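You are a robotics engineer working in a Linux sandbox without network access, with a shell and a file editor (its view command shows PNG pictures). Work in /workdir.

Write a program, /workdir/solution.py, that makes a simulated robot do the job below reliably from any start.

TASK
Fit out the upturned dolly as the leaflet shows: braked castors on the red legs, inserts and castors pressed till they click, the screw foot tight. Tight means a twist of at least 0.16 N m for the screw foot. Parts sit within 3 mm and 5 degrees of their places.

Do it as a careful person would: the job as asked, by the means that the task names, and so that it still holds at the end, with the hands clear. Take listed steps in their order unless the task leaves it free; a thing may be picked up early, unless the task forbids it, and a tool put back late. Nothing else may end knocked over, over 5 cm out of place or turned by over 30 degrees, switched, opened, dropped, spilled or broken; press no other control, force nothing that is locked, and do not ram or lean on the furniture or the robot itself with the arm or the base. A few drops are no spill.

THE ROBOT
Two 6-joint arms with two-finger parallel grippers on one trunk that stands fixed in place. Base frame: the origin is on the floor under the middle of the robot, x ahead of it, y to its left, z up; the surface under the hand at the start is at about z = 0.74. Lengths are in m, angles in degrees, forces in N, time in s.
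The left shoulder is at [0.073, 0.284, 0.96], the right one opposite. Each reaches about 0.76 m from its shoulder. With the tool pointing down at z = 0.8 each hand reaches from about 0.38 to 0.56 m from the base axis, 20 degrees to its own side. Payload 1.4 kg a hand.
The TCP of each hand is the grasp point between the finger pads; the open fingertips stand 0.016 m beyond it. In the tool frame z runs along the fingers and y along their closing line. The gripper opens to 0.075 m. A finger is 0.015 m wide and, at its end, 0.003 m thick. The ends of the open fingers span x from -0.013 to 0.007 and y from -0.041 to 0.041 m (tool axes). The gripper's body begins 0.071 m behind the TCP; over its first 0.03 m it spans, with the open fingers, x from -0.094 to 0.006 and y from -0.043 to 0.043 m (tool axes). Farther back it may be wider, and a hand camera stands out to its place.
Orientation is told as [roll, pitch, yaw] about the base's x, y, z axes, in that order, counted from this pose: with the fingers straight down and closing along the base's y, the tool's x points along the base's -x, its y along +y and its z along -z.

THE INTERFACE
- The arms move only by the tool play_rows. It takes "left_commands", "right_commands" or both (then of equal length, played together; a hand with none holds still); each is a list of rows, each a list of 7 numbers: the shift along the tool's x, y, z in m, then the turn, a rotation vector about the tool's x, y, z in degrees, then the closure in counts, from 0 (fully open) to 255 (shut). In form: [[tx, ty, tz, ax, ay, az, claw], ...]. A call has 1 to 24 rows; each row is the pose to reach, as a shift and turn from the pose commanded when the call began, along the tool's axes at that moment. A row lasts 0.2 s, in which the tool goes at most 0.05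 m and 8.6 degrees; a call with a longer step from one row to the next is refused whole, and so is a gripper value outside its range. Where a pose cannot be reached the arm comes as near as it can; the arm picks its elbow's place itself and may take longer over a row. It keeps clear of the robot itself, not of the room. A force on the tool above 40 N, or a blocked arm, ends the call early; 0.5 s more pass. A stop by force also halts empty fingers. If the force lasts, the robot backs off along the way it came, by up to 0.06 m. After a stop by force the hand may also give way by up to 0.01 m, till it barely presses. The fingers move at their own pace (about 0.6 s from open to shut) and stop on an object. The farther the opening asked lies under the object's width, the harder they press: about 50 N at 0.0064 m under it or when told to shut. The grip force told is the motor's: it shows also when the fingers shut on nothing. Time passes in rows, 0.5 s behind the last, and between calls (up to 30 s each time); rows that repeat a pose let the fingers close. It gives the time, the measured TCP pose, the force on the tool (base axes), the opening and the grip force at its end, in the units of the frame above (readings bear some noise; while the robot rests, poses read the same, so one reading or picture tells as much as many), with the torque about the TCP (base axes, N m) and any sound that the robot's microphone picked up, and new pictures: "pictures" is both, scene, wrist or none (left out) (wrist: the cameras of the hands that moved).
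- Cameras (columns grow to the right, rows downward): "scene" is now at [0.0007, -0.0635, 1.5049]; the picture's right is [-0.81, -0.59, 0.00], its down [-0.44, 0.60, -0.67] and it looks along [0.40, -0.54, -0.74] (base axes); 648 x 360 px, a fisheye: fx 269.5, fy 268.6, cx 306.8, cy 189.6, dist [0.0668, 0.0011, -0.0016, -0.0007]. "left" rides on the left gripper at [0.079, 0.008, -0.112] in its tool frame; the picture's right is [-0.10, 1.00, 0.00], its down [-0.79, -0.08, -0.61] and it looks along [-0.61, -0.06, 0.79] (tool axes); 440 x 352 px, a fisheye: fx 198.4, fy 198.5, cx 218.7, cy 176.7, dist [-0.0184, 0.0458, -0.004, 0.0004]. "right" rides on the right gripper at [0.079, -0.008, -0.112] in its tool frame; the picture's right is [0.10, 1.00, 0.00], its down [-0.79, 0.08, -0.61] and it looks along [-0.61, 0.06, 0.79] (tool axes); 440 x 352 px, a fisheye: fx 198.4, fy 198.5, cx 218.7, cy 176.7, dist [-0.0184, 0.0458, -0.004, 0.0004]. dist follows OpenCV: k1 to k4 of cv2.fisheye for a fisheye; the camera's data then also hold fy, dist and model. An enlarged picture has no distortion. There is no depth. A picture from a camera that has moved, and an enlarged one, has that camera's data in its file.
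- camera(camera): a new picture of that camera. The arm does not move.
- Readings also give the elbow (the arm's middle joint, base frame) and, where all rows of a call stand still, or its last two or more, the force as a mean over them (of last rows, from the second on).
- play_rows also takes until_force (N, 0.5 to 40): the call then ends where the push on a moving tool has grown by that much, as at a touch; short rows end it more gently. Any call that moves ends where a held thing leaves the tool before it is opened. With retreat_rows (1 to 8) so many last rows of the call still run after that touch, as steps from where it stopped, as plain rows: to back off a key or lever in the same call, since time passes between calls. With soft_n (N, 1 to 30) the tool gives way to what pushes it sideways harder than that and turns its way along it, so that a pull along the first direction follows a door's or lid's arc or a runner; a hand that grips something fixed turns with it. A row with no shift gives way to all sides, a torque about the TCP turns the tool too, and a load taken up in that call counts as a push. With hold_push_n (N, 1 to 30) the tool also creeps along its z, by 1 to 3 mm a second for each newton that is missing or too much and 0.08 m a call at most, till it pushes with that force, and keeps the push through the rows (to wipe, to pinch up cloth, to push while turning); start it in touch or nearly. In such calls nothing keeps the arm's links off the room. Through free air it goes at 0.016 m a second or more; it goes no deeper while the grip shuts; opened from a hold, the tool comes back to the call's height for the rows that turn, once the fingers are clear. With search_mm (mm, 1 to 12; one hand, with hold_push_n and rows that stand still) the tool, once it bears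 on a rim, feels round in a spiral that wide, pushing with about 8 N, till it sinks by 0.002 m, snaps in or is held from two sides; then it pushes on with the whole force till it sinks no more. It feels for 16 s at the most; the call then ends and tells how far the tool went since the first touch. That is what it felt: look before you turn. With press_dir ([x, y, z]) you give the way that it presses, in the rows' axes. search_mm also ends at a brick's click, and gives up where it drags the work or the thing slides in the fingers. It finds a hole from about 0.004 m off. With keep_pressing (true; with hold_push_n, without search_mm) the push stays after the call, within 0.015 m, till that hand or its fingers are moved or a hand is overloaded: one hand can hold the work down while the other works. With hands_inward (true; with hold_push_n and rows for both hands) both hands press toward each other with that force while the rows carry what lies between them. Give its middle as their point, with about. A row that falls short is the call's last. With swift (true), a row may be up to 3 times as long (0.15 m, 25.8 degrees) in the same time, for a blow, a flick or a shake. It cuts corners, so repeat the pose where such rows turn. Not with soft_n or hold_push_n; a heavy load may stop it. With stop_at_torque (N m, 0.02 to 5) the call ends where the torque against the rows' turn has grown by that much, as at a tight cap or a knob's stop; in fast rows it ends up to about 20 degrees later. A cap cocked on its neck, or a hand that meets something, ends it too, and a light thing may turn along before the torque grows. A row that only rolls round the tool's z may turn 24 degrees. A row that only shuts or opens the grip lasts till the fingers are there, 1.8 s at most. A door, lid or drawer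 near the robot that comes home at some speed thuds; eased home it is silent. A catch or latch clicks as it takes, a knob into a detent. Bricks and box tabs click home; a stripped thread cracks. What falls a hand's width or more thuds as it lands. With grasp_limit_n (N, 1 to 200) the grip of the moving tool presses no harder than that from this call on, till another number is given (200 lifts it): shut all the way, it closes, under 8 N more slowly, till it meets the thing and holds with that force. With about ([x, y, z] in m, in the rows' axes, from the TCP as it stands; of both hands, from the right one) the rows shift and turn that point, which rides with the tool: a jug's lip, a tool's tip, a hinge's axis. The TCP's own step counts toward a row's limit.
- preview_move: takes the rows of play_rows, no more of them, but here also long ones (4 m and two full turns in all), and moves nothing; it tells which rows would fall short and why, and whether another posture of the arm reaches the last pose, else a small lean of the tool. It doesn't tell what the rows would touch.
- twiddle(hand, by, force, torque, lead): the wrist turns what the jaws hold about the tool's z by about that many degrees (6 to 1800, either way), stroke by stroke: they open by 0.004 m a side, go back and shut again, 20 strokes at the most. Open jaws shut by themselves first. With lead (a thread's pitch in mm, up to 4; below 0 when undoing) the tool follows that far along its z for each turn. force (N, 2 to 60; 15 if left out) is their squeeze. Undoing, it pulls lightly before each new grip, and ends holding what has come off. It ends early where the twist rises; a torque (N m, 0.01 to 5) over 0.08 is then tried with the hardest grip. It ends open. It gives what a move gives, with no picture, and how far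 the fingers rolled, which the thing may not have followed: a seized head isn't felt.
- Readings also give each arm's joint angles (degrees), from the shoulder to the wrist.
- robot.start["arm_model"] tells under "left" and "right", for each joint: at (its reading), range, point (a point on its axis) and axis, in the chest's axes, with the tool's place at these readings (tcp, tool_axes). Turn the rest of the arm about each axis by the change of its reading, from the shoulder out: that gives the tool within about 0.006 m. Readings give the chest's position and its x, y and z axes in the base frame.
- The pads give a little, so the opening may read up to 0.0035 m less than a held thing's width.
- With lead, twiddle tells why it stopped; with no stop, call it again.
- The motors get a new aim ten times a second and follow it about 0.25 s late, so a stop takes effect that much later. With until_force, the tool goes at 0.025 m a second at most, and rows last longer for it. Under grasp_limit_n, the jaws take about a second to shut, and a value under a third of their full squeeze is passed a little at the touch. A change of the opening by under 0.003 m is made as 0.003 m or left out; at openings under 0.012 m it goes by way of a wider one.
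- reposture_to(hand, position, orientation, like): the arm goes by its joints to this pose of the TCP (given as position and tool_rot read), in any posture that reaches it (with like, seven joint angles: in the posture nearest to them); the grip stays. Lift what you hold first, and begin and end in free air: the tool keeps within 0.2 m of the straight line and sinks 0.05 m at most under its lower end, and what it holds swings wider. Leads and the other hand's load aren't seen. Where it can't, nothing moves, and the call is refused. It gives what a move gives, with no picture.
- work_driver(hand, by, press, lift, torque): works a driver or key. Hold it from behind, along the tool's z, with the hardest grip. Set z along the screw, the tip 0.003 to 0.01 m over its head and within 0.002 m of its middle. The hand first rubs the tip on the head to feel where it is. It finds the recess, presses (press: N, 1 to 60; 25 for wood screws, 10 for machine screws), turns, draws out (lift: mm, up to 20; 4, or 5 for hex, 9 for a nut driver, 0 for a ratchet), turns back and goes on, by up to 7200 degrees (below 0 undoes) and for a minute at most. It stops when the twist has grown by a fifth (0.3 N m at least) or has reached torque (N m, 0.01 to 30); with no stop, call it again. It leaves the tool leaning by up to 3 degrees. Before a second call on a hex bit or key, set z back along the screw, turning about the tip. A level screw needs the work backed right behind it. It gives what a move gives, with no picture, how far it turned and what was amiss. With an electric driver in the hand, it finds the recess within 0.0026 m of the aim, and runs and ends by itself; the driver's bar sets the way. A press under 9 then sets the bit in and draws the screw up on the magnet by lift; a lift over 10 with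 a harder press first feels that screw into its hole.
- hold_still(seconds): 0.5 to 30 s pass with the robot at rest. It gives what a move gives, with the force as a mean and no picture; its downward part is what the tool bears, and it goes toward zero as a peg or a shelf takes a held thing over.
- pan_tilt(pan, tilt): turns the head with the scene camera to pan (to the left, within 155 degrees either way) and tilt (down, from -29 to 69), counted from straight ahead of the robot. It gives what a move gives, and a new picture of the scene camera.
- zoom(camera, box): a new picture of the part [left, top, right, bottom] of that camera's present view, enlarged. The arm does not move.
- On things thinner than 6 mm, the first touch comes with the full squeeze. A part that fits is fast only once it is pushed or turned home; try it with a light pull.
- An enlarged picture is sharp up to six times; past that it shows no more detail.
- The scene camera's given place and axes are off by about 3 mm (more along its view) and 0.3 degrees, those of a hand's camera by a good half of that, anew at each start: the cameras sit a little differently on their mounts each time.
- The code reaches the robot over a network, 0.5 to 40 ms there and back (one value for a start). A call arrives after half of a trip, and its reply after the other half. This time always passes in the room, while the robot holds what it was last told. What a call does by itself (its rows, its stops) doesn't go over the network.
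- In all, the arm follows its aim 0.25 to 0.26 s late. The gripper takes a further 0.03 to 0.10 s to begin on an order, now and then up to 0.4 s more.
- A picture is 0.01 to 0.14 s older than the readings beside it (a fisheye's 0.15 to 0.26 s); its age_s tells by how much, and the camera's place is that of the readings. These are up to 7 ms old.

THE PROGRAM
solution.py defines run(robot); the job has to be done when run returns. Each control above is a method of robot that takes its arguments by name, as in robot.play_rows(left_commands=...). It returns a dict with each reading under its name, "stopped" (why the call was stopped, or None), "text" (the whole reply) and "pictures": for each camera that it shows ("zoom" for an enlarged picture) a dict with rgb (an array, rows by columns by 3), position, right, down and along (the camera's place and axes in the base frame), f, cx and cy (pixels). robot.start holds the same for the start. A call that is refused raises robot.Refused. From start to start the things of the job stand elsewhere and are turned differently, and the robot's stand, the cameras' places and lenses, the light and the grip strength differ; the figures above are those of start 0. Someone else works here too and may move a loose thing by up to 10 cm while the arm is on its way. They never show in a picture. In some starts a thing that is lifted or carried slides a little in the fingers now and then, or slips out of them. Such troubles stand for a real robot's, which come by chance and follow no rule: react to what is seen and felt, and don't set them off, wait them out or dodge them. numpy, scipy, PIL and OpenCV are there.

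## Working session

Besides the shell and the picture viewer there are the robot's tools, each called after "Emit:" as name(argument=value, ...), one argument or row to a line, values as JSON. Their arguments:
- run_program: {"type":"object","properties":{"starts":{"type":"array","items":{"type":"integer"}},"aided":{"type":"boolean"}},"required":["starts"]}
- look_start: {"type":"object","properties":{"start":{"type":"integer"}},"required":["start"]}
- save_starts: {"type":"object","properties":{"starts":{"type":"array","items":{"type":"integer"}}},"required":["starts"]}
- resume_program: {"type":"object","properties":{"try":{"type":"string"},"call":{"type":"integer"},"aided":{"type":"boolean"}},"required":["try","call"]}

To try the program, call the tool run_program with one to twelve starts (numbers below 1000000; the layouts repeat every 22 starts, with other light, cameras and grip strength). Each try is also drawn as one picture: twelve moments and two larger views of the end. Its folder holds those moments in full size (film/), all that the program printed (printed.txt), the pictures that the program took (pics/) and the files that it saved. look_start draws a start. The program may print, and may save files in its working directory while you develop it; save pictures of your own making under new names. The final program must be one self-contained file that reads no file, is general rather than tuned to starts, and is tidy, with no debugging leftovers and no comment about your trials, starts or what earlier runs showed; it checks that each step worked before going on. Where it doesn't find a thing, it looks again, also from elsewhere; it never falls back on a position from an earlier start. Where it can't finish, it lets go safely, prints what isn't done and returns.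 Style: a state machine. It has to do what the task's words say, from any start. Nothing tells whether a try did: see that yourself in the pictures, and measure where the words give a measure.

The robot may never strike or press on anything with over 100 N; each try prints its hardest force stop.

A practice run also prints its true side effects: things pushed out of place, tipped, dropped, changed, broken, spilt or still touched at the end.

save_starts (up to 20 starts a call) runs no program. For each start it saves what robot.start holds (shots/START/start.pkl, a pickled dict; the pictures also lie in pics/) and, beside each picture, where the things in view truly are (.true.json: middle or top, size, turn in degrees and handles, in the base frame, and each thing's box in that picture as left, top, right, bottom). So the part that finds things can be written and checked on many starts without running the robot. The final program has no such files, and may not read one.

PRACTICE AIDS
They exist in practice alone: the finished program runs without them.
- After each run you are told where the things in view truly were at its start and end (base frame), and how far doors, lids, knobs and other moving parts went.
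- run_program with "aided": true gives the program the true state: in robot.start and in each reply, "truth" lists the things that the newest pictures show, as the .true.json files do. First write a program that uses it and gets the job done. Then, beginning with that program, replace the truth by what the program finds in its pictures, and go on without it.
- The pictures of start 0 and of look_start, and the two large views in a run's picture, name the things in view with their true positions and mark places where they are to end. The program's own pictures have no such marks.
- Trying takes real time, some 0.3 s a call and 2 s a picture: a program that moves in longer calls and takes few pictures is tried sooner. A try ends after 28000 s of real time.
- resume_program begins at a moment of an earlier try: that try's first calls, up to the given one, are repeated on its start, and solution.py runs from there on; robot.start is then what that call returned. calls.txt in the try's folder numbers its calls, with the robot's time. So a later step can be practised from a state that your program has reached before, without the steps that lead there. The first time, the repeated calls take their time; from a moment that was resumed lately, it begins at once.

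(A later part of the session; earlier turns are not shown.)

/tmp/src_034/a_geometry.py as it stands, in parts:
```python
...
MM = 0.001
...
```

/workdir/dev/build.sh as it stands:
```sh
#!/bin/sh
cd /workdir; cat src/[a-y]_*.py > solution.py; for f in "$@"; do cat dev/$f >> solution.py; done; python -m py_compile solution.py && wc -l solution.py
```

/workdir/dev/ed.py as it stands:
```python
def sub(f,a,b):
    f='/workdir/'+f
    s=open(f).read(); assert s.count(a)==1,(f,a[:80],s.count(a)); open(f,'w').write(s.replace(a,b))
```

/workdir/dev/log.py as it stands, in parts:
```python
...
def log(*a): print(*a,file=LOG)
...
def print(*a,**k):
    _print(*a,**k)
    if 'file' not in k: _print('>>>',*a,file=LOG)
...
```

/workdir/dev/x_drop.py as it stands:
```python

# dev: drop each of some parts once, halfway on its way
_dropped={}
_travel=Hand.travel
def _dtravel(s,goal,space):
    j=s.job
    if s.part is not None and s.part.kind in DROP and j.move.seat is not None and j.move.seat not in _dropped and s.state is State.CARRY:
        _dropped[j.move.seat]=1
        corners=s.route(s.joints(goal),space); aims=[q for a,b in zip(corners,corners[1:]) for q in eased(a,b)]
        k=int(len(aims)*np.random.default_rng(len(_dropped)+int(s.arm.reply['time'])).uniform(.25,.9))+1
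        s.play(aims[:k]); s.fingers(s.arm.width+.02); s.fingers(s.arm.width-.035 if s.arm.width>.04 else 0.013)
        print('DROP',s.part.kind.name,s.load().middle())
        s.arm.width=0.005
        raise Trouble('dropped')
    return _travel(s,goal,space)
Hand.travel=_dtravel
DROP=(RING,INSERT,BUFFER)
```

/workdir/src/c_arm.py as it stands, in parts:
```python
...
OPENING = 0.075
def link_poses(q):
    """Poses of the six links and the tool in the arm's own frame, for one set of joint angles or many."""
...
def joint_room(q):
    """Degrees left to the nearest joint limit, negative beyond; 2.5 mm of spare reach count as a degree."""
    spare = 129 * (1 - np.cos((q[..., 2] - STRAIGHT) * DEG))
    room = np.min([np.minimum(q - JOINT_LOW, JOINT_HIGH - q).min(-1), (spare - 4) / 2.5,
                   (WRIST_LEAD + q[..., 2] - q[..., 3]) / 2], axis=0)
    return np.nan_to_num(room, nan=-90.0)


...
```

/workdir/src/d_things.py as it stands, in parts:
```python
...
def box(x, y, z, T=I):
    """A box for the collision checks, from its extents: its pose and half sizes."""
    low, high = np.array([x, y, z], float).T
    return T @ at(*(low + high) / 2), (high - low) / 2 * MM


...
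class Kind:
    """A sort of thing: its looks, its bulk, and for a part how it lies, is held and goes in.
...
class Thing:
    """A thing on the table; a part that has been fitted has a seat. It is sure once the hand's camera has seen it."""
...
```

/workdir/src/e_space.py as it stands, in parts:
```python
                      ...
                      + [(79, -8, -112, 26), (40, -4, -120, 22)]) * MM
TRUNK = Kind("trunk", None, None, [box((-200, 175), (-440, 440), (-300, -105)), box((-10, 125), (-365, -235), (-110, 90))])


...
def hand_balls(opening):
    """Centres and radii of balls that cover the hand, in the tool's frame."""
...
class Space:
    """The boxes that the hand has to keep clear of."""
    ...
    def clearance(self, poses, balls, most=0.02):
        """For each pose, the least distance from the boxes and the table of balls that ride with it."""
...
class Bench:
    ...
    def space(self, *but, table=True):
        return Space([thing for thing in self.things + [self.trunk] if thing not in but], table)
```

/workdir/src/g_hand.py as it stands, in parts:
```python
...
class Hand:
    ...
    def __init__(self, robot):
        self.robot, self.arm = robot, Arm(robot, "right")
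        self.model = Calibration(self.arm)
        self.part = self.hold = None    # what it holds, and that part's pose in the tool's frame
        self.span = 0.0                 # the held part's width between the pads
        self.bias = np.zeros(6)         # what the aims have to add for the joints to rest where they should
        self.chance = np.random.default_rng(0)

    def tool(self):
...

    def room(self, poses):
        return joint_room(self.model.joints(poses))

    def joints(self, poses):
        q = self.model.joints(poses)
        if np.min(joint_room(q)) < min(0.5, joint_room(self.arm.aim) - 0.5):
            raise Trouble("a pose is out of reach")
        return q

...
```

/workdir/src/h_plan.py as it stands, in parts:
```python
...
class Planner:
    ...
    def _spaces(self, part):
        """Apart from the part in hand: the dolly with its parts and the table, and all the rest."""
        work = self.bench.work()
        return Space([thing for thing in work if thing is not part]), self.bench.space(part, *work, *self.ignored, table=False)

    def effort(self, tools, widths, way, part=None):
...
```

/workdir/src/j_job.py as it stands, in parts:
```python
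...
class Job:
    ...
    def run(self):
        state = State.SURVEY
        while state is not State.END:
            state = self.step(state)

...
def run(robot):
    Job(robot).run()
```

```bash
cd /workdir/dev; python - <<'E'
from ed import sub
sub('src/e_space.py','''TRUNK = Kind("trunk", None, None, [box((-200, 175), (-440, 440), (-300, -105)), box((-10, 125), (-365, -235), (-110, 90))])''',
'''TRUNK = Kind("trunk", None, None,
             [box((-200, 163), (-440, 440), (-300, -100)), box((-10, 128), (-360, -240), (-100, 90))])''')
sub('src/g_hand.py','''        self.chance = np.random.default_rng(0)
''','''        self.trunk = Space([Thing(TRUNK, self.arm.chest)], table=False)
        self.chance = np.random.default_rng(0)
''')
sub('src/g_hand.py','''    def room(self, poses):
        return joint_room(self.model.joints(poses))
''','''    def room(self, poses):
        """Degrees left to the joints' limits, or millimetres to the trunk as the robot's own guard reckons them."""
        q = self.model.joints(poses)
        room = joint_room(q).reshape(-1)
        read = self.arm.base @ link_poses(q.reshape(-1, 6)[room > 0])[-1]
        room[room > 0] = np.minimum(room[room > 0], self.trunk.clearance(read, hand_balls(OPENING) * (1, 1, 1, 0.6)) / MM)
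        return room.reshape(q.shape[:-1])
''')
sub('src/h_plan.py','''        return Space([thing for thing in work if thing is not part]), self.bench.space(part, *work, *self.ignored, table=False)
''','''        rest = [thing for thing in self.bench.things if thing not in (part, *work, *self.ignored)]
        return Space([thing for thing in work if thing is not part]), Space(rest, table=False)
''')
E
(python p1.py 0 1 2 3 4 5 6 7 8 9 > /tmp/after_a.txt 2>&1 &  python p1.py 10 11 12 13 14 15 16 17 18 19 > /tmp/after_b.txt 2>&1; wait); cat /tmp/after_a.txt /tmp/after_b.txt | cut -c1-260
```

```text
0 1 38s max 8.3 b32/10 (b78/0) b37/10 | SLIDE40 (b127/30) b27/10 (b162/40) b42/20 | f0/0 | r0/0 r0/0 r3/0 (r101/30) r0/0 | i0/0 i0/0 i0/0 i60/15 | c0/0 c9/0 | c0/0 c60/15 |
1 1 42s max 10.1 b39/20 (b117/15) b47/10 | SLIDE25 (b181/40) b39/20 (b189/47) b40/20 | f0/0 | r0/0 r0/0 r0/0 (r99/30) r0/0 | i0/0 i0/0 i65/15 (i115/30) i15/0 | c0/0 c59/15 | c0/0 c70/15 |
2 1 40s max 7.7 b20/10 (b57/0) b17/0 | SLIDE33 (b141/30) b41/20 (i99/30) (b221/40) b79/30 | f0/0 | r0/0 r0/0 r0/0 (r103/30) r3/0 | i0/0 i0/0 i0/0 i64/15 | c0/0 c9/0 | c0/0 c59/15 |
3 1 42s max 8.0 (b57/0) b17/0 b145/40 | (i40/0) SLIDE40 b94/30 (b104/15) b34/10 | f0/0 | r0/0 r0/0 r0/0 (r117/30) r0/0 | i0/0 i0/0 i0/0 i120/30 | c0/0 c9/0 | c0/0 c59/15 |
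4 1 61s max 13.1 (b41/0) b1/0 (b160/30) b60/10 | SLIDE40 (b179/30) b79/30 (b235/40) b112/30 | f0/0 | r0/0 r0/0 r2/0 r124/30 | i0/0 i0/0 i59/15 i71/15 | c0/0 c9/0 | c0/0 c59/15 |
5 1 46s max 8.5 b39/20 (i41/0) (b57/0) b17/0 | SLIDE33 b97/30 (b149/15) b79/30 | f0/0 | r0/0 r0/0 r0/0 (r100/30) r0/0 | i0/0 i0/0 i0/0 i88/15 | c0/0 c9/0 | c0/0 c60/15 |
6 1 49s max 8.7 b72/20 (i40/0) (b109/15) b39/10 | SLIDE25 (b119/15) b41/20 (b181/30) b81/30 | f0/0 | r0/0 r0/0 r7/0 (r120/40) r0/0 | i0/0 i0/0 i0/0 (i115/30) i15/0 | c0/0 c9/0 | c0/0 c59/15 |
7 1 39s max 7.1 b27/10 (i40/0) (b40/0) b0/0 | (b139/30) b39/20 (b146/30) b46/20 | f0/0 | r0/0 r0/0 r3/0 (r99/30) r0/0 | i0/0 i0/0 i0/0 (i142/45) i6/0 | c0/0 c59/15 | c0/0 c119/30 |
8 1 30s max 7.2 b29/10 (i40/0) (b48/0) b8/0 | SLIDE25 b79/30 (b124/15) b40/20 | f0/0 | r0/0 r0/0 r0/0 r69/15 | i0/0 i0/0 i12/0 i59/15 | c0/0 c9/0 | c0/0 c59/15 |
9 1 37s max 7.8 (b40/0) b0/0 (i70/15) b39/20 | SLIDE40 (b80/0) b40/20 (b163/30) b46/20 | f0/0 | r0/0 r0/0 r12/0 (r122/40) r0/0 | i0/0 i0/0 i0/0 i59/15 | c0/0 c9/0 | c0/0 c59/15 |
10 1 39s max 9.2 b39/20 (b57/0) b17/0 | SLIDE33 (b80/0) b40/20 (i40/0) (b215/40) b79/30 | f0/0 | r0/0 r0/0 r10/0 (r111/30) r0/0 | i0/0 i0/0 i0/0 i60/15 | c0/0 c9/0 | c0/0 c60/15 |
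11 1 59s max 18.8 b35/10 (b77/0) b37/10 | SLIDE33 (b175/0) b130/40 (b254/30) b138/40 | f0/0 | r0/0 r0/0 r0/0 (r99/30) r0/0 | i0/0 i0/0 i1/0 i86/15 | c0/0 c9/0 | c0/0 c59/15 |
12 1 41s max 9.0 b51/20 (i40/0) (b40/0) b0/0 | SLIDE40 (b126/15) b39/20 b153/40 | f0/0 | r0/0 r0/0 r0/0 (r99/30) r0/0 | i0/0 i0/0 i2/0 i68/15 | c0/0 c9/0 | c0/0 c59/15 |
13 1 40s max 6.8 (i40/0) b12/0 (i72/15) (b57/0) b17/0 | SLIDE40 b141/40 (b147/30) b39/20 | f0/0 | r0/0 r0/0 r0/0 (r114/30) r0/0 | i0/0 i0/0 i13/0 i77/15 | c0/0 c9/0 | c0/0 c59/15 |
14 1 41s max 8.2 b27/10 (i40/0) (b55/0) b15/0 | SLIDE40 (b87/0) b40/20 (b143/30) b43/20 | f0/0 | r0/0 r0/0 r0/0 (r100/30) r0/0 | i0/0 i0/0 i6/0 i129/30 | c0/0 c9/0 | c0/0 c59/15 |
15 1 46s max 9.5 b32/10 (i69/15) (b58/0) b17/0 | SLIDE33 (b150/30) b39/20 (b205/30) b81/30 | f0/0 | r0/0 r0/0 r0/0 (r111/30) r0/0 | i0/0 i0/0 i0/0 i75/15 | c0/0 c9/0 | c0/0 c60/15 |
16 1 38s max 7.3 b53/20 (i40/0) (b40/0) b0/0 | SLIDE40 (b65/0) b20/10 b96/30 | f0/0 | r0/0 r0/0 r0/0 (r99/30) r0/0 | i0/0 i0/0 i10/0 i119/30 | c0/0 c14/0 | c0/0 c59/15 |
17 1 39s max 8.6 b46/20 (i40/0) (b41/0) b0/0 | SLIDE25 (b114/15) b39/20 (b182/40) b40/20 | f0/0 | r0/0 r0/0 r0/0 (r100/30) r0/0 | i0/0 i0/0 i5/0 i46/0 | c0/0 c9/0 | c0/0 c60/15 |
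18 1 34s max 7.5 b47/0 b60/10 | SLIDE25 (b93/0) b39/20 (b183/30) b42/20 | f0/0 | r0/0 r0/0 r0/0 (r111/30) r0/0 | i0/0 i0/0 i8/0 (i115/30) i15/0 | c0/0 c9/0 | c0/0 c59/15 |
19 1 43s max 7.5 (i47/0) (b57/0) b17/0 (i40/0) b48/10 | SLIDE25 b79/30 (b139/30) b39/20 | f0/0 | r0/0 r0/0 r0/0 (r138/40) r0/0 | i0/0 i0/0 i0/0 i75/15 | c0/0 c15/0 | c0/0 c60/15 |
```

```bash
cd /workdir/dev; cat > tab.py <<'E'
import glob,re,sys,collections
stat=collections.defaultdict(lambda:[0,0,0,0,[]])
for f in sorted(sum((glob.glob(f'/workdir/runs/{p}*/log.txt') for p in sys.argv[1:]),[])):
    txt=open(f).read(); run=f.split('/')[-2]
    for blk in re.split(r'\n(?=LOOK )',txt)[1:]:
        m=re.match(r'LOOK t=\d+ call=(\d+) ([a-z ]+)\[.*?\] -> (.*?) cost (\d+) lean (\d+)',blk)
        if not m or 'GRASP' not in blk: continue
        key=(m[2],'table' if m[3][0]=='[' else 'seat',int(round(int(m[5])/5)*5) if m[2]=='end buffer' else int(round(int(m[5])/15)*15))
        miss=max(len(re.findall(r'\nCARRY',blk))-1,0); poke=blk.count('\nPOKE'); tr=blk.count('>>> ')-blk.count('>>> The dolly')-blk.count('>>> Not')
        s=stat[key]; s[0]+=1; s[1]+=miss>0; s[2]+=poke>0; s[3]+=tr>0
        if miss or poke or tr: s[4].append('%s:%s%s%s%s'%(run.replace('_start','/')[1:],m[1],'m%d'%miss if miss else '','p'*poke,'T'*min(tr,3)))
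for k in sorted(stat): print(k,'n %d miss %d poke %d trouble %d'%tuple(stat[k][:4]),' '.join(stat[k][4])[:200])
E
python tab.py 034 036
```

```text
('braked castor', 'seat', 0) n 16 miss 0 poke 1 trouble 1 36/18:628pTTT
('braked castor', 'seat', 15) n 13 miss 0 poke 2 trouble 1 34/5:590pppTTT 34/8:639p
('braked castor', 'seat', 30) n 1 miss 0 poke 0 trouble 0 
('bumper ring', 'seat', 0) n 58 miss 2 poke 3 trouble 2 34/10:410m1 34/16:357m1 34/5:349p 34/7:349p 34/8:437p 36/9:427T 36/9:444T
('bumper ring', 'seat', 15) n 1 miss 0 poke 0 trouble 0 
('bumper ring', 'seat', 30) n 9 miss 3 poke 0 trouble 0 34/13:419m1 34/16:418m1 34/5:406m1
('bumper ring', 'seat', 45) n 3 miss 1 poke 0 trouble 0 34/12:406m1
('bumper ring', 'table', 30) n 2 miss 0 poke 0 trouble 0 
('bumper ring', 'table', 45) n 4 miss 0 poke 0 trouble 0 
('dolly', 'table', 0) n 15 miss 0 poke 0 trouble 0 
('end buffer', 'seat', 0) n 18 miss 1 poke 0 trouble 1 34/9:162m9TTT
('end buffer', 'seat', 10) n 9 miss 0 poke 1 trouble 0 36/6:93p
('end buffer', 'seat', 20) n 30 miss 1 poke 2 trouble 0 34/16:28p 34/9:91m2 36/9:147p
('end buffer', 'seat', 30) n 10 miss 0 poke 1 trouble 0 34/6:230p
('end buffer', 'seat', 40) n 5 miss 0 poke 0 trouble 1 34/11:203T
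('end buffer', 'table', 0) n 23 miss 0 poke 0 trouble 0 
('end buffer', 'table', 15) n 6 miss 0 poke 0 trouble 0 
('end buffer', 'table', 20) n 1 miss 0 poke 0 trouble 0 
('end buffer', 'table', 30) n 17 miss 0 poke 0 trouble 1 36/9:191T
('end buffer', 'table', 40) n 2 miss 0 poke 0 trouble 0 
('leg insert', 'seat', 0) n 56 miss 3 poke 3 trouble 0 34/10:486m1 34/11:442ppp 34/7:454m1 36/17:519p 36/7:475m1 36/9:621p
('leg insert', 'seat', 15) n 6 miss 0 poke 0 trouble 0 
('leg insert', 'seat', 30) n 2 miss 0 poke 0 trouble 0 
('leg insert', 'seat', 45) n 1 miss 1 poke 0 trouble 1 34/7:508m14TTT
('leg insert', 'table', 0) n 14 miss 0 poke 0 trouble 0 
('leg insert', 'table', 15) n 5 miss 0 poke 0 trouble 2 34/15:186T 34/9:79T
('leg insert', 'table', 30) n 2 miss 0 poke 0 trouble 0 
('leg insert', 'table', 45) n 1 miss 0 poke 0 trouble 0 
('plain castor', 'seat', 0) n 29 miss 0 poke 0 trouble 0 
('plain castor', 'seat', 15) n 1 miss 0 poke 0 trouble 0 
('screw foot', 'seat', 0) n 17 miss 1 poke 0 trouble 0 34/13:233m1
```

```bash
cd /workdir/runs; blk(){ awk -v c="call=$2 " '/^LOOK/{p=index($0,c)>0} p' $1/log.txt | cut -c1-170 | head -${3:-44}; }; blk 036_start17 519 40; echo; blk 036_start9 621 40
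```

```text
LOOK t=1071 call=519 leg insert[ 0.3  -0.71] -> red corner 1 cost 2 lean 0
   reloc #93 leg insert [ 0.3  -0.71] 172/1.00 x4 [-3.3  4.4 -1.3  0.4]
GRASP t=1076 call=521 
   trim #94 182/1.00 x1 True [-0.28  0.2  -0.26]
   settle [-0.52  0.17  0.47]
CARRY t=1084 call=526 
   load #95 136/1.00 x2  [-0.9  -0.02 -1.07] [0.11 1.32 0.02] w 23.7
   dolly #95 74/0.87 x1 [-0.08  0.15  0.05] local [ 0.23  0.01 -0.15]
INSERT t=1090 call=529 
   settle [-0.32  0.14 -0.38]
      F 0.0 gap 19.3 side 0.1 up -0.3 [-1.6  1.2 -0.6]
      F 0.0 gap 13.3 side 0.0 up -0.4 [-0.8  0.9  0.3]
      F 0.0 gap 7.3 side 0.1 up -0.5 [-0.3  0.5  0.2]
      F 0.0 gap 1.1 side 0.1 up -0.6 [-2.8  1.4 -0.2]
PRESS t=1098 call=534 
      F 17.0 gap -2.3 side -2.2 up -2.2 [ 0.5 -1.2 14.4]
      F 22.0 gap -2.9 side -1.6 up -2.0 [ 0.7 -3.9 17.6]
      F 27.0 gap -3.8 side -2.5 up -2.2 [ 1.4 -1.3 23.4]
      F 31.0 gap -5.1 side -3.6 up -0.8 [ 0.6 -0.6 26. ]
RELEASE t=1104 call=538 twist -0.01
CHECK t=1108 call=541 
   dolly #96 55/0.87 x1 [ 0.16 -0.18 -0.  ] local [-0.13 -0.26  0.07]
   seated #96 leg insert 124/1.00 x1 [-0.02 -0.05  0.06 -0.29  0.53  0.09] 
POKE t=1108 call=542 
   settle [ 0.12  0.02 -0.8 ]
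      F 0.0 gap 1.9 side 0.6 up -1.2 [-3.3  4.1  1.9]
   ! 549 play_rows ['heard: snap']
      F 17.0 gap -0.8 side -0.6 up -3.2 [ 1.9 -1.6 14.9]
      F 0.0 gap 1.3 side -1.1 up 1.4 [-1.9  3.1 -0.9]
CHECK t=1122 call=552 
   dolly #97 54/0.86 x1 [-0.09 -0.07 -0.  ] local [-0.01  0.05 -0.09]
   seated #97 leg insert 109/1.00 x1 [ 0.23  0.02 -1.12 -0.12  0.41  0.01] fast
CHOOSE t=1122 call=553 

LOOK t=1240 call=621 leg insert[ 0.38 -0.7 ] -> red corner 2 cost 18 lean 0
   reloc #104 leg insert [ 0.38 -0.7 ] 162/0.90 x4 [-3.   3.7 -1.9  2.4]
GRASP t=1244 call=623 
   trim #105 175/0.97 x1 True [ 0.36 -0.02 -0.85]
   settle [ 0.1  -0.6   2.05]
CARRY t=1262 call=634 
   load #106 137/1.00 x2  [ 0.47  0.06 -0.53] [0.19 0.59 0.02] w 23.8
   dolly #106 73/0.85 x1 [-0.13  0.02  0.05] local [ 0.16  0.17 -0.24]
INSERT t=1267 call=636 
   settle [-0.    0.26 -0.41]
      F 0.0 gap 18.1 side 1.5 up 0.2 [ 1.8 -1.8  1.9]
      F 0.0 gap 16.1 side 0.6 up -0.8 [-0.6  0.2  1.8]
      F 2.5 gap -0.5 side -0.4 up -0.9 [-8.2  4.6 -0.1]
PRESS t=1281 call=644 
      F 17.0 gap -3.4 side -1.1 up -2.2 [-2.9  1.7 15. ]
      F 22.0 gap -4.4 side -1.9 up -3.1 [-2.5  2.5 19.8]
      F 27.0 gap -6.0 side -2.8 up -1.3 [ 1.4 -2.3 23. ]
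      F 31.0 gap -7.0 side -3.9 up -2.1 [ 0.2  0.8 27.9]
RELEASE t=1286 call=648 twist 0.00
CHECK t=1292 call=651 
   dolly #107 56/0.86 x1 [ 0.35  0.   -0.03] local [-0.04 -0.54 -0.29]
   seated #107 leg insert 123/0.99 x1 [ 0.27 -0.06  0.33 -0.1   0.5  -0.16] 
POKE t=1292 call=652 
   settle [-0.78 -0.37  0.2 ]
      F 0.0 gap 1.7 side 0.7 up -0.4 [-7.9  5.6 -0.6]
   ! 662 play_rows ['heard: snap']
      F 17.0 gap -2.7 side -0.3 up -2.6 [ 1.4 -1.2 14.5]
      F 0.0 gap 3.3 side 1.5 up -1.4 [ 2.9 -1.4  0.9]
CHECK t=1312 call=665 
   dolly #108 57/0.88 x1 [ 0.13  0.02 -0.02] local [-0.01 -0.27 -0.32]
   seated #108 leg insert 110/1.00 x1 [ 0.26 -0.   -0.6  -0.06  0.49 -0.3 ] fast
CHOOSE t=1312 call=666 
```

```bash
cd /workdir/runs; blk(){ awk -v c="call=$2 " '/^LOOK/{p=index($0,c)>0} p' $1/log.txt | cut -c1-170 | head -${3:-44}; }; blk 036_start7 475 40; echo; blk 036_start9 191 20; echo; blk 036_start9 147 46; echo; blk 036_start6 93 46
```

```text
LOOK t=991 call=475 leg insert[ 0.27 -0.68] -> blue corner 2 cost 0 lean 0
   reloc #87 leg insert [ 0.27 -0.68] 173/1.00 x4 [-0.3  0.9 -1.5  1.1]
GRASP t=999 call=478 
   trim #88 181/0.99 x1 True [ 0.06 -0.06 -0.31]
   settle [ 0.3  -0.22  0.72]
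CARRY t=1015 call=487 
   load #89 132/0.99 x2  [-0.92 -0.27  0.1 ] [0.13 0.48 0.09] w 23.7
   dolly #89 173/0.89 x1 [-0.45  0.03  0.07] local [0.04 0.58 0.87]
INSERT t=1023 call=490 
   settle [ 0.59 -0.04  0.12]
      F 0.0 gap 18.7 side 0.6 up 1.1 [-7.3 -0.3  1.1]
      F 0.0 gap 18.6 side 0.7 up 1.7 [-1.5 -0.5  2.4]
      F 2.5 gap 18.2 side 0.6 up 1.5 [-2.2 -1.1  6. ]
      F 5.0 gap 17.6 side 0.7 up 1.4 [-2.7 -2.7  8.8]
      F 7.5 gap 17.3 side 0.2 up 1.1 [-4.1 -0.6 11. ]
      F 10.0 gap 17.0 side 0.4 up 0.8 [-5.5 -0.9 12.1]
      F 0.0 gap 28.6 side -0.3 up 1.1 [-1.9  1.  -0.4]
CARRY t=1038 call=499 
   load #90 114/0.86 x2  [ 0.02  0.02 -0.15] [ 0.25  0.17 -0.02] w 23.7
   dolly #90 170/0.82 x1 [ 0.04 -0.03 -0.03] local [ 0.24 -0.07  1.08]
INSERT t=1040 call=501 
   settle [ 0.65  0.12 -0.02]
      F 0.0 gap 17.8 side 0.3 up 0.9 [-2.5 -0.4 -0.8]
      F 0.0 gap 13.5 side -0.3 up -0.5 [-5.7  0.8  0.7]
      F 0.0 gap 5.8 side -0.2 up 0.2 [-5.9 -1.2  0. ]
      F 0.0 gap -0.3 side -0.1 up -0.9 [-3.1 -0.1  0.5]
PRESS t=1050 call=507 
   ! 508 play_rows ['heard: snap']
      F 17.0 gap -4.3 side -1.0 up -2.7 [ 5.4 -1.  13.3]
RELEASE t=1051 call=508 twist 0.13
CHECK t=1056 call=511 
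   dolly #91 124/0.81 x1 [-0.06  0.06 -0.02] local [ 0.15 -0.01  1.34]
   seated #91 leg insert 122/1.00 x1 [ 0.29 -0.11 -2.17  0.09  0.51  0.04] fast
CHOOSE t=1056 call=512 

LOOK t=394 call=191 end buffer[ 0.4 -0.8] -> [ 0.35 -0.63] cost 163 lean 30
   reloc #41 end buffer [ 0.4 -0.8] 121/0.95 x4 [1.4 7.7 0.5 2.1]
GRASP t=404 call=195 
   trim #42 127/0.99 x1 True [-0.18 -0.03 -0.34]
   settle [-3.17 -0.02 -1.74]
>>> grasp: the fingers do not get round the end buffer
RECOVER t=419 call=204 
CHOOSE t=425 call=208 

LOOK t=311 call=147 end buffer[ 0.22 -0.74] -> blue corner 2 cost 40 lean 20
   reloc #34 end buffer [ 0.22 -0.74] 143/0.94 x4 [ 1.9 -0.5  0.7  0.3]
GRASP t=318 call=150 
   trim #35 129/0.87 x1 True [-0.21 -0.09 -0.76]
   settle [ 0.8  -0.03 -0.12]
CARRY t=330 call=156 
   load #36 109/0.90 x2  [-1.32 -0.45  1.01] [ 0.4  -4.47  0.32] w 22.7
   load #37 110/0.91 x2  [-0.05  0.03  0.21] [ 0.06 -0.13 -0.15] w 22.7
   dolly #37 59/0.88 x1 [-0.78  0.36  0.08] local [ 0.3   0.95 -0.47]
PLUG t=341 call=161 
   dolly #38 81/0.98 x1 [-0.41  0.13  0.01] local [ 0.03  0.57 -0.6 ]
      F 3.5 gap 18.0 side 2.3 up -1.3 [2.4 0.8 1.6]
   settle [ 0.24 -0.35 -0.28]
      F 0.0 gap 14.3 side -0.3 up 0.2 [-6.5 -1.   1.2]
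      F 0.0 gap 12.0 side -1.1 up 0.2 [-3.8  0.5  1.5]
      F 0.0 gap 11.6 side -0.7 up 0.3 [-1.4  1.1  0.3]
      F 1.1 gap 10.1 side -0.5 up 0.1 [-3.4  1.2  0.8]
      F 2.2 gap 9.7 side -0.2 up -0.0 [-3.9  1.3  0. ]
      F 3.4 gap 9.1 side -0.3 up 0.1 [-2.3  3.2  0.4]
      F 4.5 gap 8.2 side -1.1 up 0.4 [ 5.2  4.3 -1.2]
PRESS t=358 call=172 
      F 4.5 gap 6.7 side -0.9 up 0.1 [ 1.6  5.9 -1.1]
RELEASE t=359 call=173 twist -0.05
CHECK t=364 call=176 
   dolly #39 66/0.89 x1 [ 0.24 -0.06 -0.04] local [-0.37 -0.46  0.42]
   seated #39 end buffer 92/0.90 x1 [-1.06  0.52 10.93  0.97 -0.04 -0.7 ] 
POKE t=368 call=178 
   settle [ 0.22 -0.67 -0.12]
      F 0.0 gap 2.0 side -0.6 up 1.6 [ 2.7  0.9 -0.6]
      F 4.5 gap -7.0 side -0.1 up 0.9 [-0.5  4.7 -1. ]
      F 0.0 gap -1.8 side -0.7 up 0.2 [ 4.  -0.8 -2.6]
CHECK t=390 call=189 
   dolly #40 62/1.00 x1 [ 0.35 -0.12 -0.06] local [-0.3  -0.5  -0.03]
   seated #40 end buffer 66/0.99 x1 [-0.75  0.01  0.   -0.12 -0.09 -0.62] 
CHOOSE t=394 call=191 

LOOK t=222 call=93 end buffer[ 0.22 -0.66] -> red corner 2 cost 31 lean 10
   reloc #26 end buffer [ 0.22 -0.66] 139/0.95 x4 [ 1.6  2.2 -1.   0.7]
GRASP t=231 call=96 
   trim #27 135/0.87 x1 True [-1.37 -0.38 -0.79]
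   settle [ 0.45 -0.66 -0.22]
CARRY t=243 call=102 
   load #28 105/0.83 x2  [-0.46  0.55  2.66] [-0.6   0.02 -0.08] w 22.7
   load #29 106/0.85 x2  [-0.06  0.06  0.16] [-0.3  0.  -0.2] w 22.7
   dolly #29 62/0.72 x1 [0.53 0.52 0.14] local [ 1.17 -0.55 -1.12]
PLUG t=252 call=107 
   dolly #30 64/0.88 x1 [ 0.39  0.45 -0.  ] local [ 0.43 -0.73 -1.15]
      F 3.5 gap 19.4 side -3.9 up -1.4 [-7.4  5.6  2.3]
   settle [ 0.01 -0.12  0.12]
      F 0.0 gap 14.5 side 0.1 up 0.6 [ 4.2 -2.9  0.5]
      F 0.0 gap 11.5 side -1.0 up 0.3 [-10.1   6.2   1.5]
      F 0.0 gap 8.9 side -0.9 up 1.0 [-8.2  4.6  0.4]
      F 0.0 gap 6.0 side -0.8 up 0.8 [-2.2  0.3  1.5]
      F 0.0 gap 4.5 side -0.6 up 0.9 [ 1.4 -1.6  0.2]
      F 1.1 gap 2.4 side -0.3 up 0.7 [-9.1  3.5  1.2]
PRESS t=268 call=117 
      F 4.5 gap -0.4 side -0.9 up 1.5 [ 6.7 -8.  -0.3]
RELEASE t=270 call=118 twist -0.08
CHECK t=274 call=121 
   dolly #31 58/1.00 x1 [ 0.56 -0.1  -0.19] local [-0.72 -0.7  -0.88]
   seated #31 end buffer 70/0.99 x1 [ 0.56 -0.09  2.17  0.48  0.14  0.45] 
POKE t=277 call=123 
   settle [ 0.46 -0.54 -0.6 ]
      F 0.0 gap -0.2 side -1.8 up -1.5 [-2.2  1.5 -0.7]
      F 4.5 gap -5.1 side -1.7 up -0.3 [ 2.7 -4.2 -1.5]
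      F 0.0 gap 1.0 side -1.4 up 0.8 [ 1.5 -1.1 -0.2]
CHECK t=297 call=134 
   dolly #32 58/1.00 x1 [ 0.06  0.04 -0.05] local [-0.13 -0.2  -0.81]
   seated #32 end buffer 65/1.00 x1 [ 0.7   0.06  0.34 -0.21  0.08  0.44] 
CHOOSE t=300 call=136 
```

```bash
cd /workdir/dev; python - <<'E'
from ed import sub
sub('dev/x_drop.py','''        _dropped[j.move.seat]=1
''','''        _dropped[j.move.seat]=1
        if len(_dropped)%2: return _travel(s,goal,space)
''')
E
./build.sh log.py x_drop.py
```

```text
2378 solution.py
```

Emit:
run_program(
  starts=[0,1,2,3,9,18],
)

```text
start 0: the program ran to its end; ended at 2412 s after 366 calls; force stops 0; side effects: none; picture: runs/038_start0/film.png
truly, at the start (base frame, m): end buffer middle [0.256, -0.701, 0.752], turned -86.0 degrees; bumper ring middle [0.228, 0.021, 0.748], turned -99.0 degrees; end buffer middle [0.259, -0.757, 0.752], turned 106.0 degrees; bumper ring middle [0.333, 0.031, 0.748], turned -79.0 degrees; end buffer middle [0.373, -0.75, 0.752], turned -70.0 degrees; bumper ring middle [0.416, -0.018, 0.748], turned -94.0 degrees; end buffer middle [0.495, -0.718, 0.752], turned 65.0 degrees; bumper ring middle [0.557, 0.009, 0.748], turned -68.0 degrees; leg insert middle [0.306, -0.698, 0.756], turned -91.0 degrees; plain castor middle [0.24, -0.119, 0.792], turned -97.0 degrees; leg insert middle [0.223, -0.605, 0.756], turned -118.0 degrees; plain castor middle [0.424, -0.143, 0.792], turned -97.0 degrees; leg insert middle [0.359, -0.62, 0.756], turned -74.0 degrees; braked castor middle [0.301, -0.13, 0.792], turned -97.0 degrees; leg insert middle [0.309, -0.624, 0.756], turned -70.0 degrees; braked castor middle [0.486, -0.154, 0.792], turned -97.0 degrees
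truly, at the end (base frame, m): end buffer middle [0.278, -0.589, 0.752], turned 90.0 degrees; bumper ring middle [0.228, 0.021, 0.748], turned -99.0 degrees; end buffer middle [0.458, -0.59, 0.752], turned 90.0 degrees; bumper ring middle [0.333, 0.031, 0.748], turned -79.0 degrees; end buffer middle [0.281, -0.267, 0.752], turned -91.0 degrees; bumper ring middle [0.416, -0.018, 0.748], turned -94.0 degrees; end buffer middle [0.747, -0.27, 0.752], turned -83.0 degrees; bumper ring middle [0.557, 0.009, 0.748], turned -68.0 degrees; leg insert middle [0.306, -0.698, 0.756], turned -91.0 degrees; plain castor middle [0.24, -0.119, 0.792], turned -97.0 degrees; leg insert middle [0.223, -0.605, 0.756], turned -118.0 degrees; plain castor middle [0.424, -0.143, 0.792], turned -97.0 degrees; leg insert middle [0.359, -0.62, 0.756], turned -74.0 degrees; braked castor middle [0.301, -0.13, 0.792], turned -97.0 degrees; leg insert middle [0.309, -0.624, 0.756], turned -70.0 degrees; braked castor middle [0.486, -0.154, 0.792], turned -97.0 degrees
DROP end buffer [ 0.28 -0.57  0.8 ]
carry: dropped
DROP end buffer [ 0.49 -0.24  0.85]
carry: dropped
Not done: end buffer at the blue corner 2, screw foot at the middle boss, bumper ring at the blue corner 1, bumper ring at the blue corner 2, bumper ring at the red corner 1, bumper ring at the red corner 2, leg insert at the blue corner 1, leg insert at the blue corner 2, leg insert at the red corner 1, leg insert at the red corner 2, plain castor at the blue corner 1, plain castor at the blue corner 2, braked castor at the red corner 1, braked castor at the red corner 2

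start 1: the program ran to its end; ended at 2291 s after 348 calls; force stops 0; side effects: buffer on the floor; picture: runs/038_start1/film.png
truly, at the start (base frame, m): end buffer middle [0.246, -0.753, 0.752], turned -110.0 degrees; bumper ring middle [0.236, -0.017, 0.748], turned -85.0 degrees; end buffer middle [0.301, -0.751, 0.752], turned 83.0 degrees; bumper ring middle [0.317, 0.023, 0.748], turned -83.0 degrees; end buffer middle [0.469, -0.767, 0.752], turned -92.0 degrees; bumper ring middle [0.424, 0.024, 0.748], turned -108.0 degrees; end buffer middle [0.475, -0.719, 0.752], turned 83.0 degrees; bumper ring middle [0.538, -0.011, 0.748], turned -83.0 degrees; leg insert middle [0.216, -0.692, 0.756], turned -112.0 degrees; plain castor middle [0.296, -0.13, 0.792], turned -87.0 degrees; leg insert middle [0.294, -0.626, 0.756], turned -125.0 degrees; plain castor middle [0.482, -0.122, 0.792], turned -87.0 degrees; leg insert middle [0.477, -0.652, 0.756], turned -99.0 degrees; braked castor middle [0.359, -0.131, 0.792], turned -87.0 degrees; leg insert middle [0.378, -0.71, 0.756], turned -59.0 degrees; braked castor middle [0.544, -0.122, 0.792], turned -87.0 degrees
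truly, at the end (base frame, m): end buffer middle [-0.257, -0.72, 0.012], turned 75.0 degrees; bumper ring middle [0.236, -0.017, 0.748], turned -85.0 degrees; end buffer middle [0.459, -0.574, 0.752], turned 90.0 degrees; bumper ring middle [0.317, 0.023, 0.748], turned -83.0 degrees; end buffer middle [0.28, -0.251, 0.752], turned -89.0 degrees; bumper ring middle [0.424, 0.024, 0.748], turned -108.0 degrees; end buffer middle [0.278, -0.573, 0.752], turned 90.0 degrees; bumper ring middle [0.538, -0.011, 0.748], turned -83.0 degrees; leg insert middle [0.216, -0.692, 0.756], turned -112.0 degrees; plain castor middle [0.296, -0.13, 0.792], turned -87.0 degrees; leg insert middle [0.294, -0.626, 0.756], turned -125.0 degrees; plain castor middle [0.482, -0.122, 0.792], turned -87.0 degrees; leg insert middle [0.477, -0.652, 0.756], turned -99.0 degrees; braked castor middle [0.359, -0.131, 0.792], turned -87.0 degrees; leg insert middle [0.378, -0.71, 0.756], turned -59.0 degrees; braked castor middle [0.544, -0.122, 0.792], turned -87.0 degrees
DROP end buffer [ 0.22 -0.61  0.8 ]
carry: dropped
Not done: end buffer at the blue corner 2, screw foot at the middle boss, bumper ring at the blue corner 1, bumper ring at the blue corner 2, bumper ring at the red corner 1, bumper ring at the red corner 2, leg insert at the blue corner 1, leg insert at the blue corner 2, leg insert at the red corner 1, leg insert at the red corner 2, plain castor at the blue corner 1, plain castor at the blue corner 2, braked castor at the red corner 1, braked castor at the red corner 2

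start 2: the program ran to its end; ended at 589 s after 253 calls; force stops 0; side effects: none; picture: runs/038_start2/film.png
truly, at the start (base frame, m): end buffer middle [0.249, -0.729, 0.752], turned -96.0 degrees; bumper ring middle [0.235, 0.015, 0.748], turned -83.0 degrees; end buffer middle [0.313, -0.713, 0.752], turned 75.0 degrees; bumper ring middle [0.324, 0.003, 0.748], turned -114.0 degrees; end buffer middle [0.375, -0.769, 0.752], turned -115.0 degrees; bumper ring middle [0.424, -0.021, 0.748], turned -90.0 degrees; end buffer middle [0.545, -0.721, 0.752], turned 54.0 degrees; bumper ring middle [0.56, -0.035, 0.748], turned -94.0 degrees; leg insert middle [0.378, -0.704, 0.756], turned -80.0 degrees; plain castor middle [0.258, -0.165, 0.792], turned -83.0 degrees; leg insert middle [0.293, -0.655, 0.756], turned -108.0 degrees; plain castor middle [0.443, -0.142, 0.792], turned -83.0 degrees; leg insert middle [0.381, -0.608, 0.756], turned -67.0 degrees; braked castor middle [0.32, -0.161, 0.792], turned -83.0 degrees; leg insert middle [0.446, -0.669, 0.756], turned -81.0 degrees; braked castor middle [0.505, -0.137, 0.792], turned -83.0 degrees
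truly, at the end (base frame, m): end buffer middle [0.329, -0.461, 0.755], turned -175.0 degrees; bumper ring middle [0.235, 0.015, 0.748], turned -83.0 degrees; end buffer middle [0.28, -0.581, 0.752], turned 90.0 degrees; bumper ring middle [0.324, 0.003, 0.748], turned -114.0 degrees; end buffer middle [0.46, -0.582, 0.752], turned 90.0 degrees; bumper ring middle [0.424, -0.021, 0.748], turned -90.0 degrees; end buffer middle [0.46, -0.259, 0.752], turned -90.0 degrees; bumper ring middle [0.56, -0.035, 0.748], turned -94.0 degrees; leg insert middle [0.378, -0.704, 0.756], turned -80.0 degrees; plain castor middle [0.258, -0.165, 0.792], turned -83.0 degrees; leg insert middle [0.388, -0.668, 0.756], turned -111.0 degrees; plain castor middle [0.443, -0.142, 0.792], turned -83.0 degrees; leg insert middle [0.381, -0.608, 0.756], turned -67.0 degrees; braked castor middle [0.32, -0.161, 0.792], turned -83.0 degrees; leg insert middle [0.446, -0.669, 0.756], turned -81.0 degrees; braked castor middle [0.505, -0.137, 0.792], turned -83.0 degrees
DROP end buffer [ 0.42 -0.63  0.82]
carry: dropped
DROP end buffer [ 0.32 -0.44  0.84]
carry: dropped
Not done: end buffer at the blue corner 1, screw foot at the middle boss, bumper ring at the blue corner 1, bumper ring at the blue corner 2, bumper ring at the red corner 1, bumper ring at the red corner 2, leg insert at the blue corner 1, leg insert at the blue corner 2, leg insert at the red corner 1, leg insert at the red corner 2, plain castor at the blue corner 1, plain castor at the blue corner 2, braked castor at the red corner 1, braked castor at the red corner 2

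start 3: the program ran to its end; ended at 602 s after 244 calls; force stops 0; side effects: none; picture: runs/038_start3/film.png
truly, at the start (base frame, m): end buffer middle [0.228, -0.708, 0.752], turned -70.0 degrees; bumper ring middle [0.249, 0.014, 0.748], turned -92.0 degrees; end buffer middle [0.343, -0.787, 0.752], turned 73.0 degrees; bumper ring middle [0.333, 0.02, 0.748], turned -81.0 degrees; end buffer middle [0.345, -0.717, 0.752], turned -112.0 degrees; bumper ring middle [0.429, 0.012, 0.748], turned -92.0 degrees; end buffer middle [0.445, -0.73, 0.752], turned 116.0 degrees; bumper ring middle [0.582, -0.11, 0.748], turned -111.0 degrees; leg insert middle [0.291, -0.611, 0.756], turned -120.0 degrees; plain castor middle [0.242, -0.144, 0.792], turned -85.0 degrees; leg insert middle [0.221, -0.634, 0.756], turned -70.0 degrees; plain castor middle [0.427, -0.128, 0.792], turned -85.0 degrees; leg insert middle [0.354, -0.653, 0.756], turned -111.0 degrees; braked castor middle [0.304, -0.142, 0.792], turned -85.0 degrees; leg insert middle [0.483, -0.656, 0.756], turned -80.0 degrees; braked castor middle [0.489, -0.126, 0.792], turned -85.0 degrees
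truly, at the end (base frame, m): end buffer middle [0.457, -0.584, 0.752], turned 90.0 degrees; bumper ring middle [0.249, 0.014, 0.748], turned -92.0 degrees; end buffer middle [0.46, -0.262, 0.752], turned -91.0 degrees; bumper ring middle [0.333, 0.02, 0.748], turned -81.0 degrees; end buffer middle [0.374, -0.467, 0.752], turned 48.0 degrees; bumper ring middle [0.429, 0.012, 0.748], turned -92.0 degrees; end buffer middle [0.277, -0.583, 0.752], turned 89.0 degrees; bumper ring middle [0.582, -0.11, 0.748], turned -111.0 degrees; leg insert middle [0.37, -0.56, 0.756], turned -180.0 degrees; plain castor middle [0.242, -0.144, 0.792], turned -85.0 degrees; leg insert middle [0.221, -0.634, 0.756], turned -70.0 degrees; plain castor middle [0.427, -0.128, 0.792], turned -85.0 degrees; leg insert middle [0.354, -0.653, 0.756], turned -111.0 degrees; braked castor middle [0.304, -0.142, 0.792], turned -85.0 degrees; leg insert middle [0.483, -0.656, 0.756], turned -80.0 degrees; braked castor middle [0.489, -0.126, 0.792], turned -85.0 degrees
DROP end buffer [ 0.31 -0.56  0.79]
carry: dropped
DROP end buffer [ 0.38 -0.43  0.83]
carry: dropped
Not done: end buffer at the blue corner 1, screw foot at the middle boss, bumper ring at the blue corner 1, bumper ring at the blue corner 2, bumper ring at the red corner 1, bumper ring at the red corner 2, leg insert at the blue corner 1, leg insert at the blue corner 2, leg insert at the red corner 1, leg insert at the red corner 2, plain castor at the blue corner 1, plain castor at the blue corner 2, braked castor at the red corner 1, braked castor at the red corner 2

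start 9: the program ran to its end; ended at 683 s after 303 calls; force stops 0; side effects: none; picture: runs/038_start9/film.png
truly, at the start (base frame, m): end buffer middle [0.228, -0.737, 0.752], turned -95.0 degrees; bumper ring middle [0.223, 0.016, 0.748], turned -100.0 degrees; end buffer middle [0.395, -0.79, 0.752], turned 63.0 degrees; bumper ring middle [0.343, -0.003, 0.748], turned -83.0 degrees; end buffer middle [0.269, -0.607, 0.752], turned -93.0 degrees; bumper ring middle [0.42, -0.021, 0.748], turned -88.0 degrees; end buffer middle [0.307, -0.748, 0.752], turned 71.0 degrees; bumper ring middle [0.629, -0.051, 0.748], turned -72.0 degrees; leg insert middle [0.202, -0.632, 0.756], turned -103.0 degrees; plain castor middle [0.224, -0.16, 0.792], turned -86.0 degrees; leg insert middle [0.251, -0.67, 0.756], turned -93.0 degrees; plain castor middle [0.41, -0.146, 0.792], turned -86.0 degrees; leg insert middle [0.454, -0.602, 0.756], turned -73.0 degrees; braked castor middle [0.287, -0.159, 0.792], turned -86.0 degrees; leg insert middle [0.376, -0.685, 0.756], turned -60.0 degrees; braked castor middle [0.472, -0.144, 0.792], turned -86.0 degrees
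truly, at the end (base frame, m): end buffer middle [0.459, -0.591, 0.752], turned 90.0 degrees; bumper ring middle [0.223, 0.016, 0.748], turned -100.0 degrees; end buffer middle [0.46, -0.268, 0.752], turned -90.0 degrees; bumper ring middle [0.343, -0.003, 0.748], turned -83.0 degrees; end buffer middle [0.279, -0.59, 0.752], turned 90.0 degrees; bumper ring middle [0.42, -0.021, 0.748], turned -88.0 degrees; end buffer middle [0.429, -0.461, 0.757], turned -2.0 degrees; bumper ring middle [0.629, -0.051, 0.748], turned -72.0 degrees; leg insert middle [0.202, -0.632, 0.756], turned -103.0 degrees; plain castor middle [0.224, -0.16, 0.792], turned -86.0 degrees; leg insert middle [0.292, -0.742, 0.756], turned -98.0 degrees; plain castor middle [0.41, -0.146, 0.792], turned -86.0 degrees; leg insert middle [0.335, -0.549, 0.756], turned -98.0 degrees; braked castor middle [0.287, -0.159, 0.792], turned -86.0 degrees; leg insert middle [0.376, -0.685, 0.756], turned -60.0 degrees; braked castor middle [0.472, -0.144, 0.792], turned -86.0 degrees
DROP end buffer [ 0.41 -0.63  0.81]
carry: dropped
DROP end buffer [ 0.41 -0.46  0.84]
carry: dropped
Not done: end buffer at the blue corner 1, screw foot at the middle boss, bumper ring at the blue corner 1, bumper ring at the blue corner 2, bumper ring at the red corner 1, bumper ring at the red corner 2, leg insert at the blue corner 1, leg insert at the blue corner 2, leg insert at the red corner 1, leg insert at the red corner 2, plain castor at the blue corner 1, plain castor at the blue corner 2, braked castor at the red corner 1, braked castor at the red corner 2

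start 18: the program ran to its end; ended at 411 s after 102 calls; force stops 0; side effects: none; picture: runs/038_start18/film.png
truly, at the start (base frame, m): end buffer middle [0.254, -0.741, 0.752], turned -104.0 degrees; bumper ring middle [0.245, 0.0, 0.748], turned -101.0 degrees; end buffer middle [0.304, -0.716, 0.752], turned 74.0 degrees; bumper ring middle [0.342, 0.021, 0.748], turned -89.0 degrees; end buffer middle [0.359, -0.607, 0.752], turned -105.0 degrees; bumper ring middle [0.422, 0.007, 0.748], turned -95.0 degrees; end buffer middle [0.468, -0.738, 0.752], turned 61.0 degrees; bumper ring middle [0.579, -0.132, 0.748], turned -88.0 degrees; leg insert middle [0.212, -0.662, 0.756], turned -87.0 degrees; plain castor middle [0.245, -0.135, 0.792], turned -86.0 degrees; leg insert middle [0.205, -0.528, 0.756], turned -90.0 degrees; plain castor middle [0.43, -0.122, 0.792], turned -86.0 degrees; leg insert middle [0.477, -0.685, 0.756], turned -117.0 degrees; braked castor middle [0.307, -0.134, 0.792], turned -86.0 degrees; leg insert middle [0.411, -0.603, 0.756], turned -66.0 degrees; braked castor middle [0.492, -0.12, 0.792], turned -86.0 degrees
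truly, at the end (base frame, m): end buffer middle [0.443, -0.571, 0.752], turned 97.0 degrees; bumper ring middle [0.245, 0.0, 0.748], turned -101.0 degrees; end buffer middle [0.279, -0.551, 0.752], turned 90.0 degrees; bumper ring middle [0.342, 0.021, 0.748], turned -89.0 degrees; end buffer middle [0.359, -0.607, 0.752], turned -105.0 degrees; bumper ring middle [0.422, 0.007, 0.748], turned -95.0 degrees; end buffer middle [0.468, -0.738, 0.752], turned 61.0 degrees; bumper ring middle [0.579, -0.132, 0.748], turned -88.0 degrees; leg insert middle [0.212, -0.662, 0.756], turned -87.0 degrees; plain castor middle [0.245, -0.135, 0.792], turned -86.0 degrees; leg insert middle [0.205, -0.528, 0.756], turned -90.0 degrees; plain castor middle [0.43, -0.122, 0.792], turned -86.0 degrees; leg insert middle [0.477, -0.685, 0.756], turned -117.0 degrees; braked castor middle [0.307, -0.134, 0.792], turned -86.0 degrees; leg insert middle [0.411, -0.603, 0.756], turned -66.0 degrees; braked castor middle [0.492, -0.12, 0.792], turned -86.0 degrees
DROP end buffer [ 0.44 -0.57  0.8 ]
carry: dropped
Not done: end buffer at the red corner 2, end buffer at the blue corner 1, end buffer at the blue corner 2, screw foot at the middle boss, bumper ring at the blue corner 1, bumper ring at the blue corner 2, bumper ring at the red corner 1, bumper ring at the red corner 2, leg insert at the blue corner 1, leg insert at the blue corner 2, leg insert at the red corner 1, leg insert at the red corner 2, plain castor at the blue corner 1, plain castor at the blue corner 2, braked castor at the red corner 1, braked castor at the red corner 2
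```

```bash
cd /workdir/runs; for s in 2 3 9 18; do echo "=== $s"; n=$(grep -n "DROP" 038_start$s/log.txt | tail -1 | cut -d: -f1); tail -n +$n 038_start$s/log.txt | cut -c1-150 | head -34; done; grep -c "left the fingers\|left the tool\|stopped" 03[0-6]_*/log.txt | grep -v ":0"
```

```text
=== 2
>>> DROP end buffer [ 0.32 -0.44  0.84]
>>> carry: dropped
RECOVER t=543 call=243 
SEARCH t=547 call=246 
   parts #48 missing [0, 0, 0, 0, 0, 0]
SEARCH t=550 call=248 
CHOOSE t=550 call=248 
SEARCH t=550 call=248 
   parts #49 missing [0, 0, 0, 0, 0, 0]
SEARCH t=563 call=250 
CHOOSE t=563 call=250 
SEARCH t=563 call=250 
   parts #50 missing [0, 0, 0, 0, 0, 0]
SEARCH t=576 call=252 
CHOOSE t=576 call=252 
FINISH t=576 call=252 
>>> Not done: end buffer at the blue corner 1, screw foot at the middle boss, bumper ring at the blue corner 1, bumper ring at the blue corner 2, bump
=== 3
>>> DROP end buffer [ 0.38 -0.43  0.83]
>>> carry: dropped
RECOVER t=512 call=230 
SEARCH t=516 call=233 
   parts #47 missing [0, 0, 0, 0, 0, 0]
SEARCH t=520 call=235 
CHOOSE t=520 call=235 
SEARCH t=520 call=235 
   parts #48 missing [0, 0, 0, 0, 0, 1]
SEARCH t=530 call=237 
   parts #49 missing [0, 0, 0, 0, 0, 0]
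SEARCH t=562 call=239 
CHOOSE t=562 call=239 
SEARCH t=562 call=239 
   parts #50 missing [0, 0, 0, 0, 0, 0]
SEARCH t=574 call=241 
CHOOSE t=574 call=241 
SEARCH t=574 call=241 
   parts #51 missing [0, 0, 0, 0, 0, 0]
SEARCH t=588 call=243 
CHOOSE t=588 call=243 
FINISH t=588 call=243 
>>> Not done: end buffer at the blue corner 1, screw foot at the middle boss, bumper ring at the blue corner 1, bumper ring at the blue corner 2, bump
=== 9
>>> DROP end buffer [ 0.41 -0.46  0.84]
>>> carry: dropped
RECOVER t=594 call=289 
SEARCH t=598 call=292 
   reloc #57 leg insert [ 0.34 -0.56] 132/0.68 x4 [-0.1 -1.5 -3.1  0.1]
   parts #57 missing [0, 0, 0, 0, 0, 1]
SEARCH t=601 call=294 
   parts #58 missing [0, 0, 0, 0, 0, 0]
SEARCH t=633 call=296 
CHOOSE t=633 call=296 
SEARCH t=633 call=296 
   parts #59 missing [0, 0, 0, 0, 0, 0]
SEARCH t=645 call=298 
CHOOSE t=645 call=298 
SEARCH t=645 call=298 
   parts #60 missing [0, 0, 0, 0, 0, 0]
SEARCH t=657 call=300 
CHOOSE t=657 call=300 
SEARCH t=657 call=300 
   parts #61 missing [0, 0, 0, 0, 0, 0]
SEARCH t=670 call=302 
CHOOSE t=670 call=302 
FINISH t=670 call=302 
>>> Not done: end buffer at the blue corner 1, screw foot at the middle boss, bumper ring at the blue corner 1, bumper ring at the blue corner 2, bump
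=== 18
>>> DROP end buffer [ 0.44 -0.57  0.8 ]
>>> carry: dropped
RECOVER t=203 call=84 
SEARCH t=207 call=87 
   parts #23 missing [0, 0, 0, 0, 0, 0]
SEARCH t=210 call=89 
CHOOSE t=210 call=89 
SEARCH t=210 call=89 
   parts #24 missing [0, 0, 0, 0, 0, 1]
SEARCH t=242 call=91 
   parts #25 missing [0, 0, 0, 0, 0, 0]
SEARCH t=274 call=93 
CHOOSE t=274 call=93 
SEARCH t=274 call=93 
   parts #26 missing [0, 0, 0, 0, 0, 0]
SEARCH t=289 call=95 
CHOOSE t=289 call=95 
SEARCH t=289 call=95 
   parts #27 missing [0, 0, 0, 0, 0, 1]
SEARCH t=316 call=97 
   parts #28 missing [0, 0, 0, 0, 0, 1]
SEARCH t=348 call=99 
   parts #29 missing [0, 0, 0, 0, 0, 0]
SEARCH t=380 call=101 
CHOOSE t=380 call=101 
FINISH t=380 call=101 
>>> Not done: end buffer at the red corner 2, end buffer at the blue corner 1, end buffer at the blue corner 2, screw foot at the middle boss, bumper 
035_start12/log.txt:2
036_start18/log.txt:1
```

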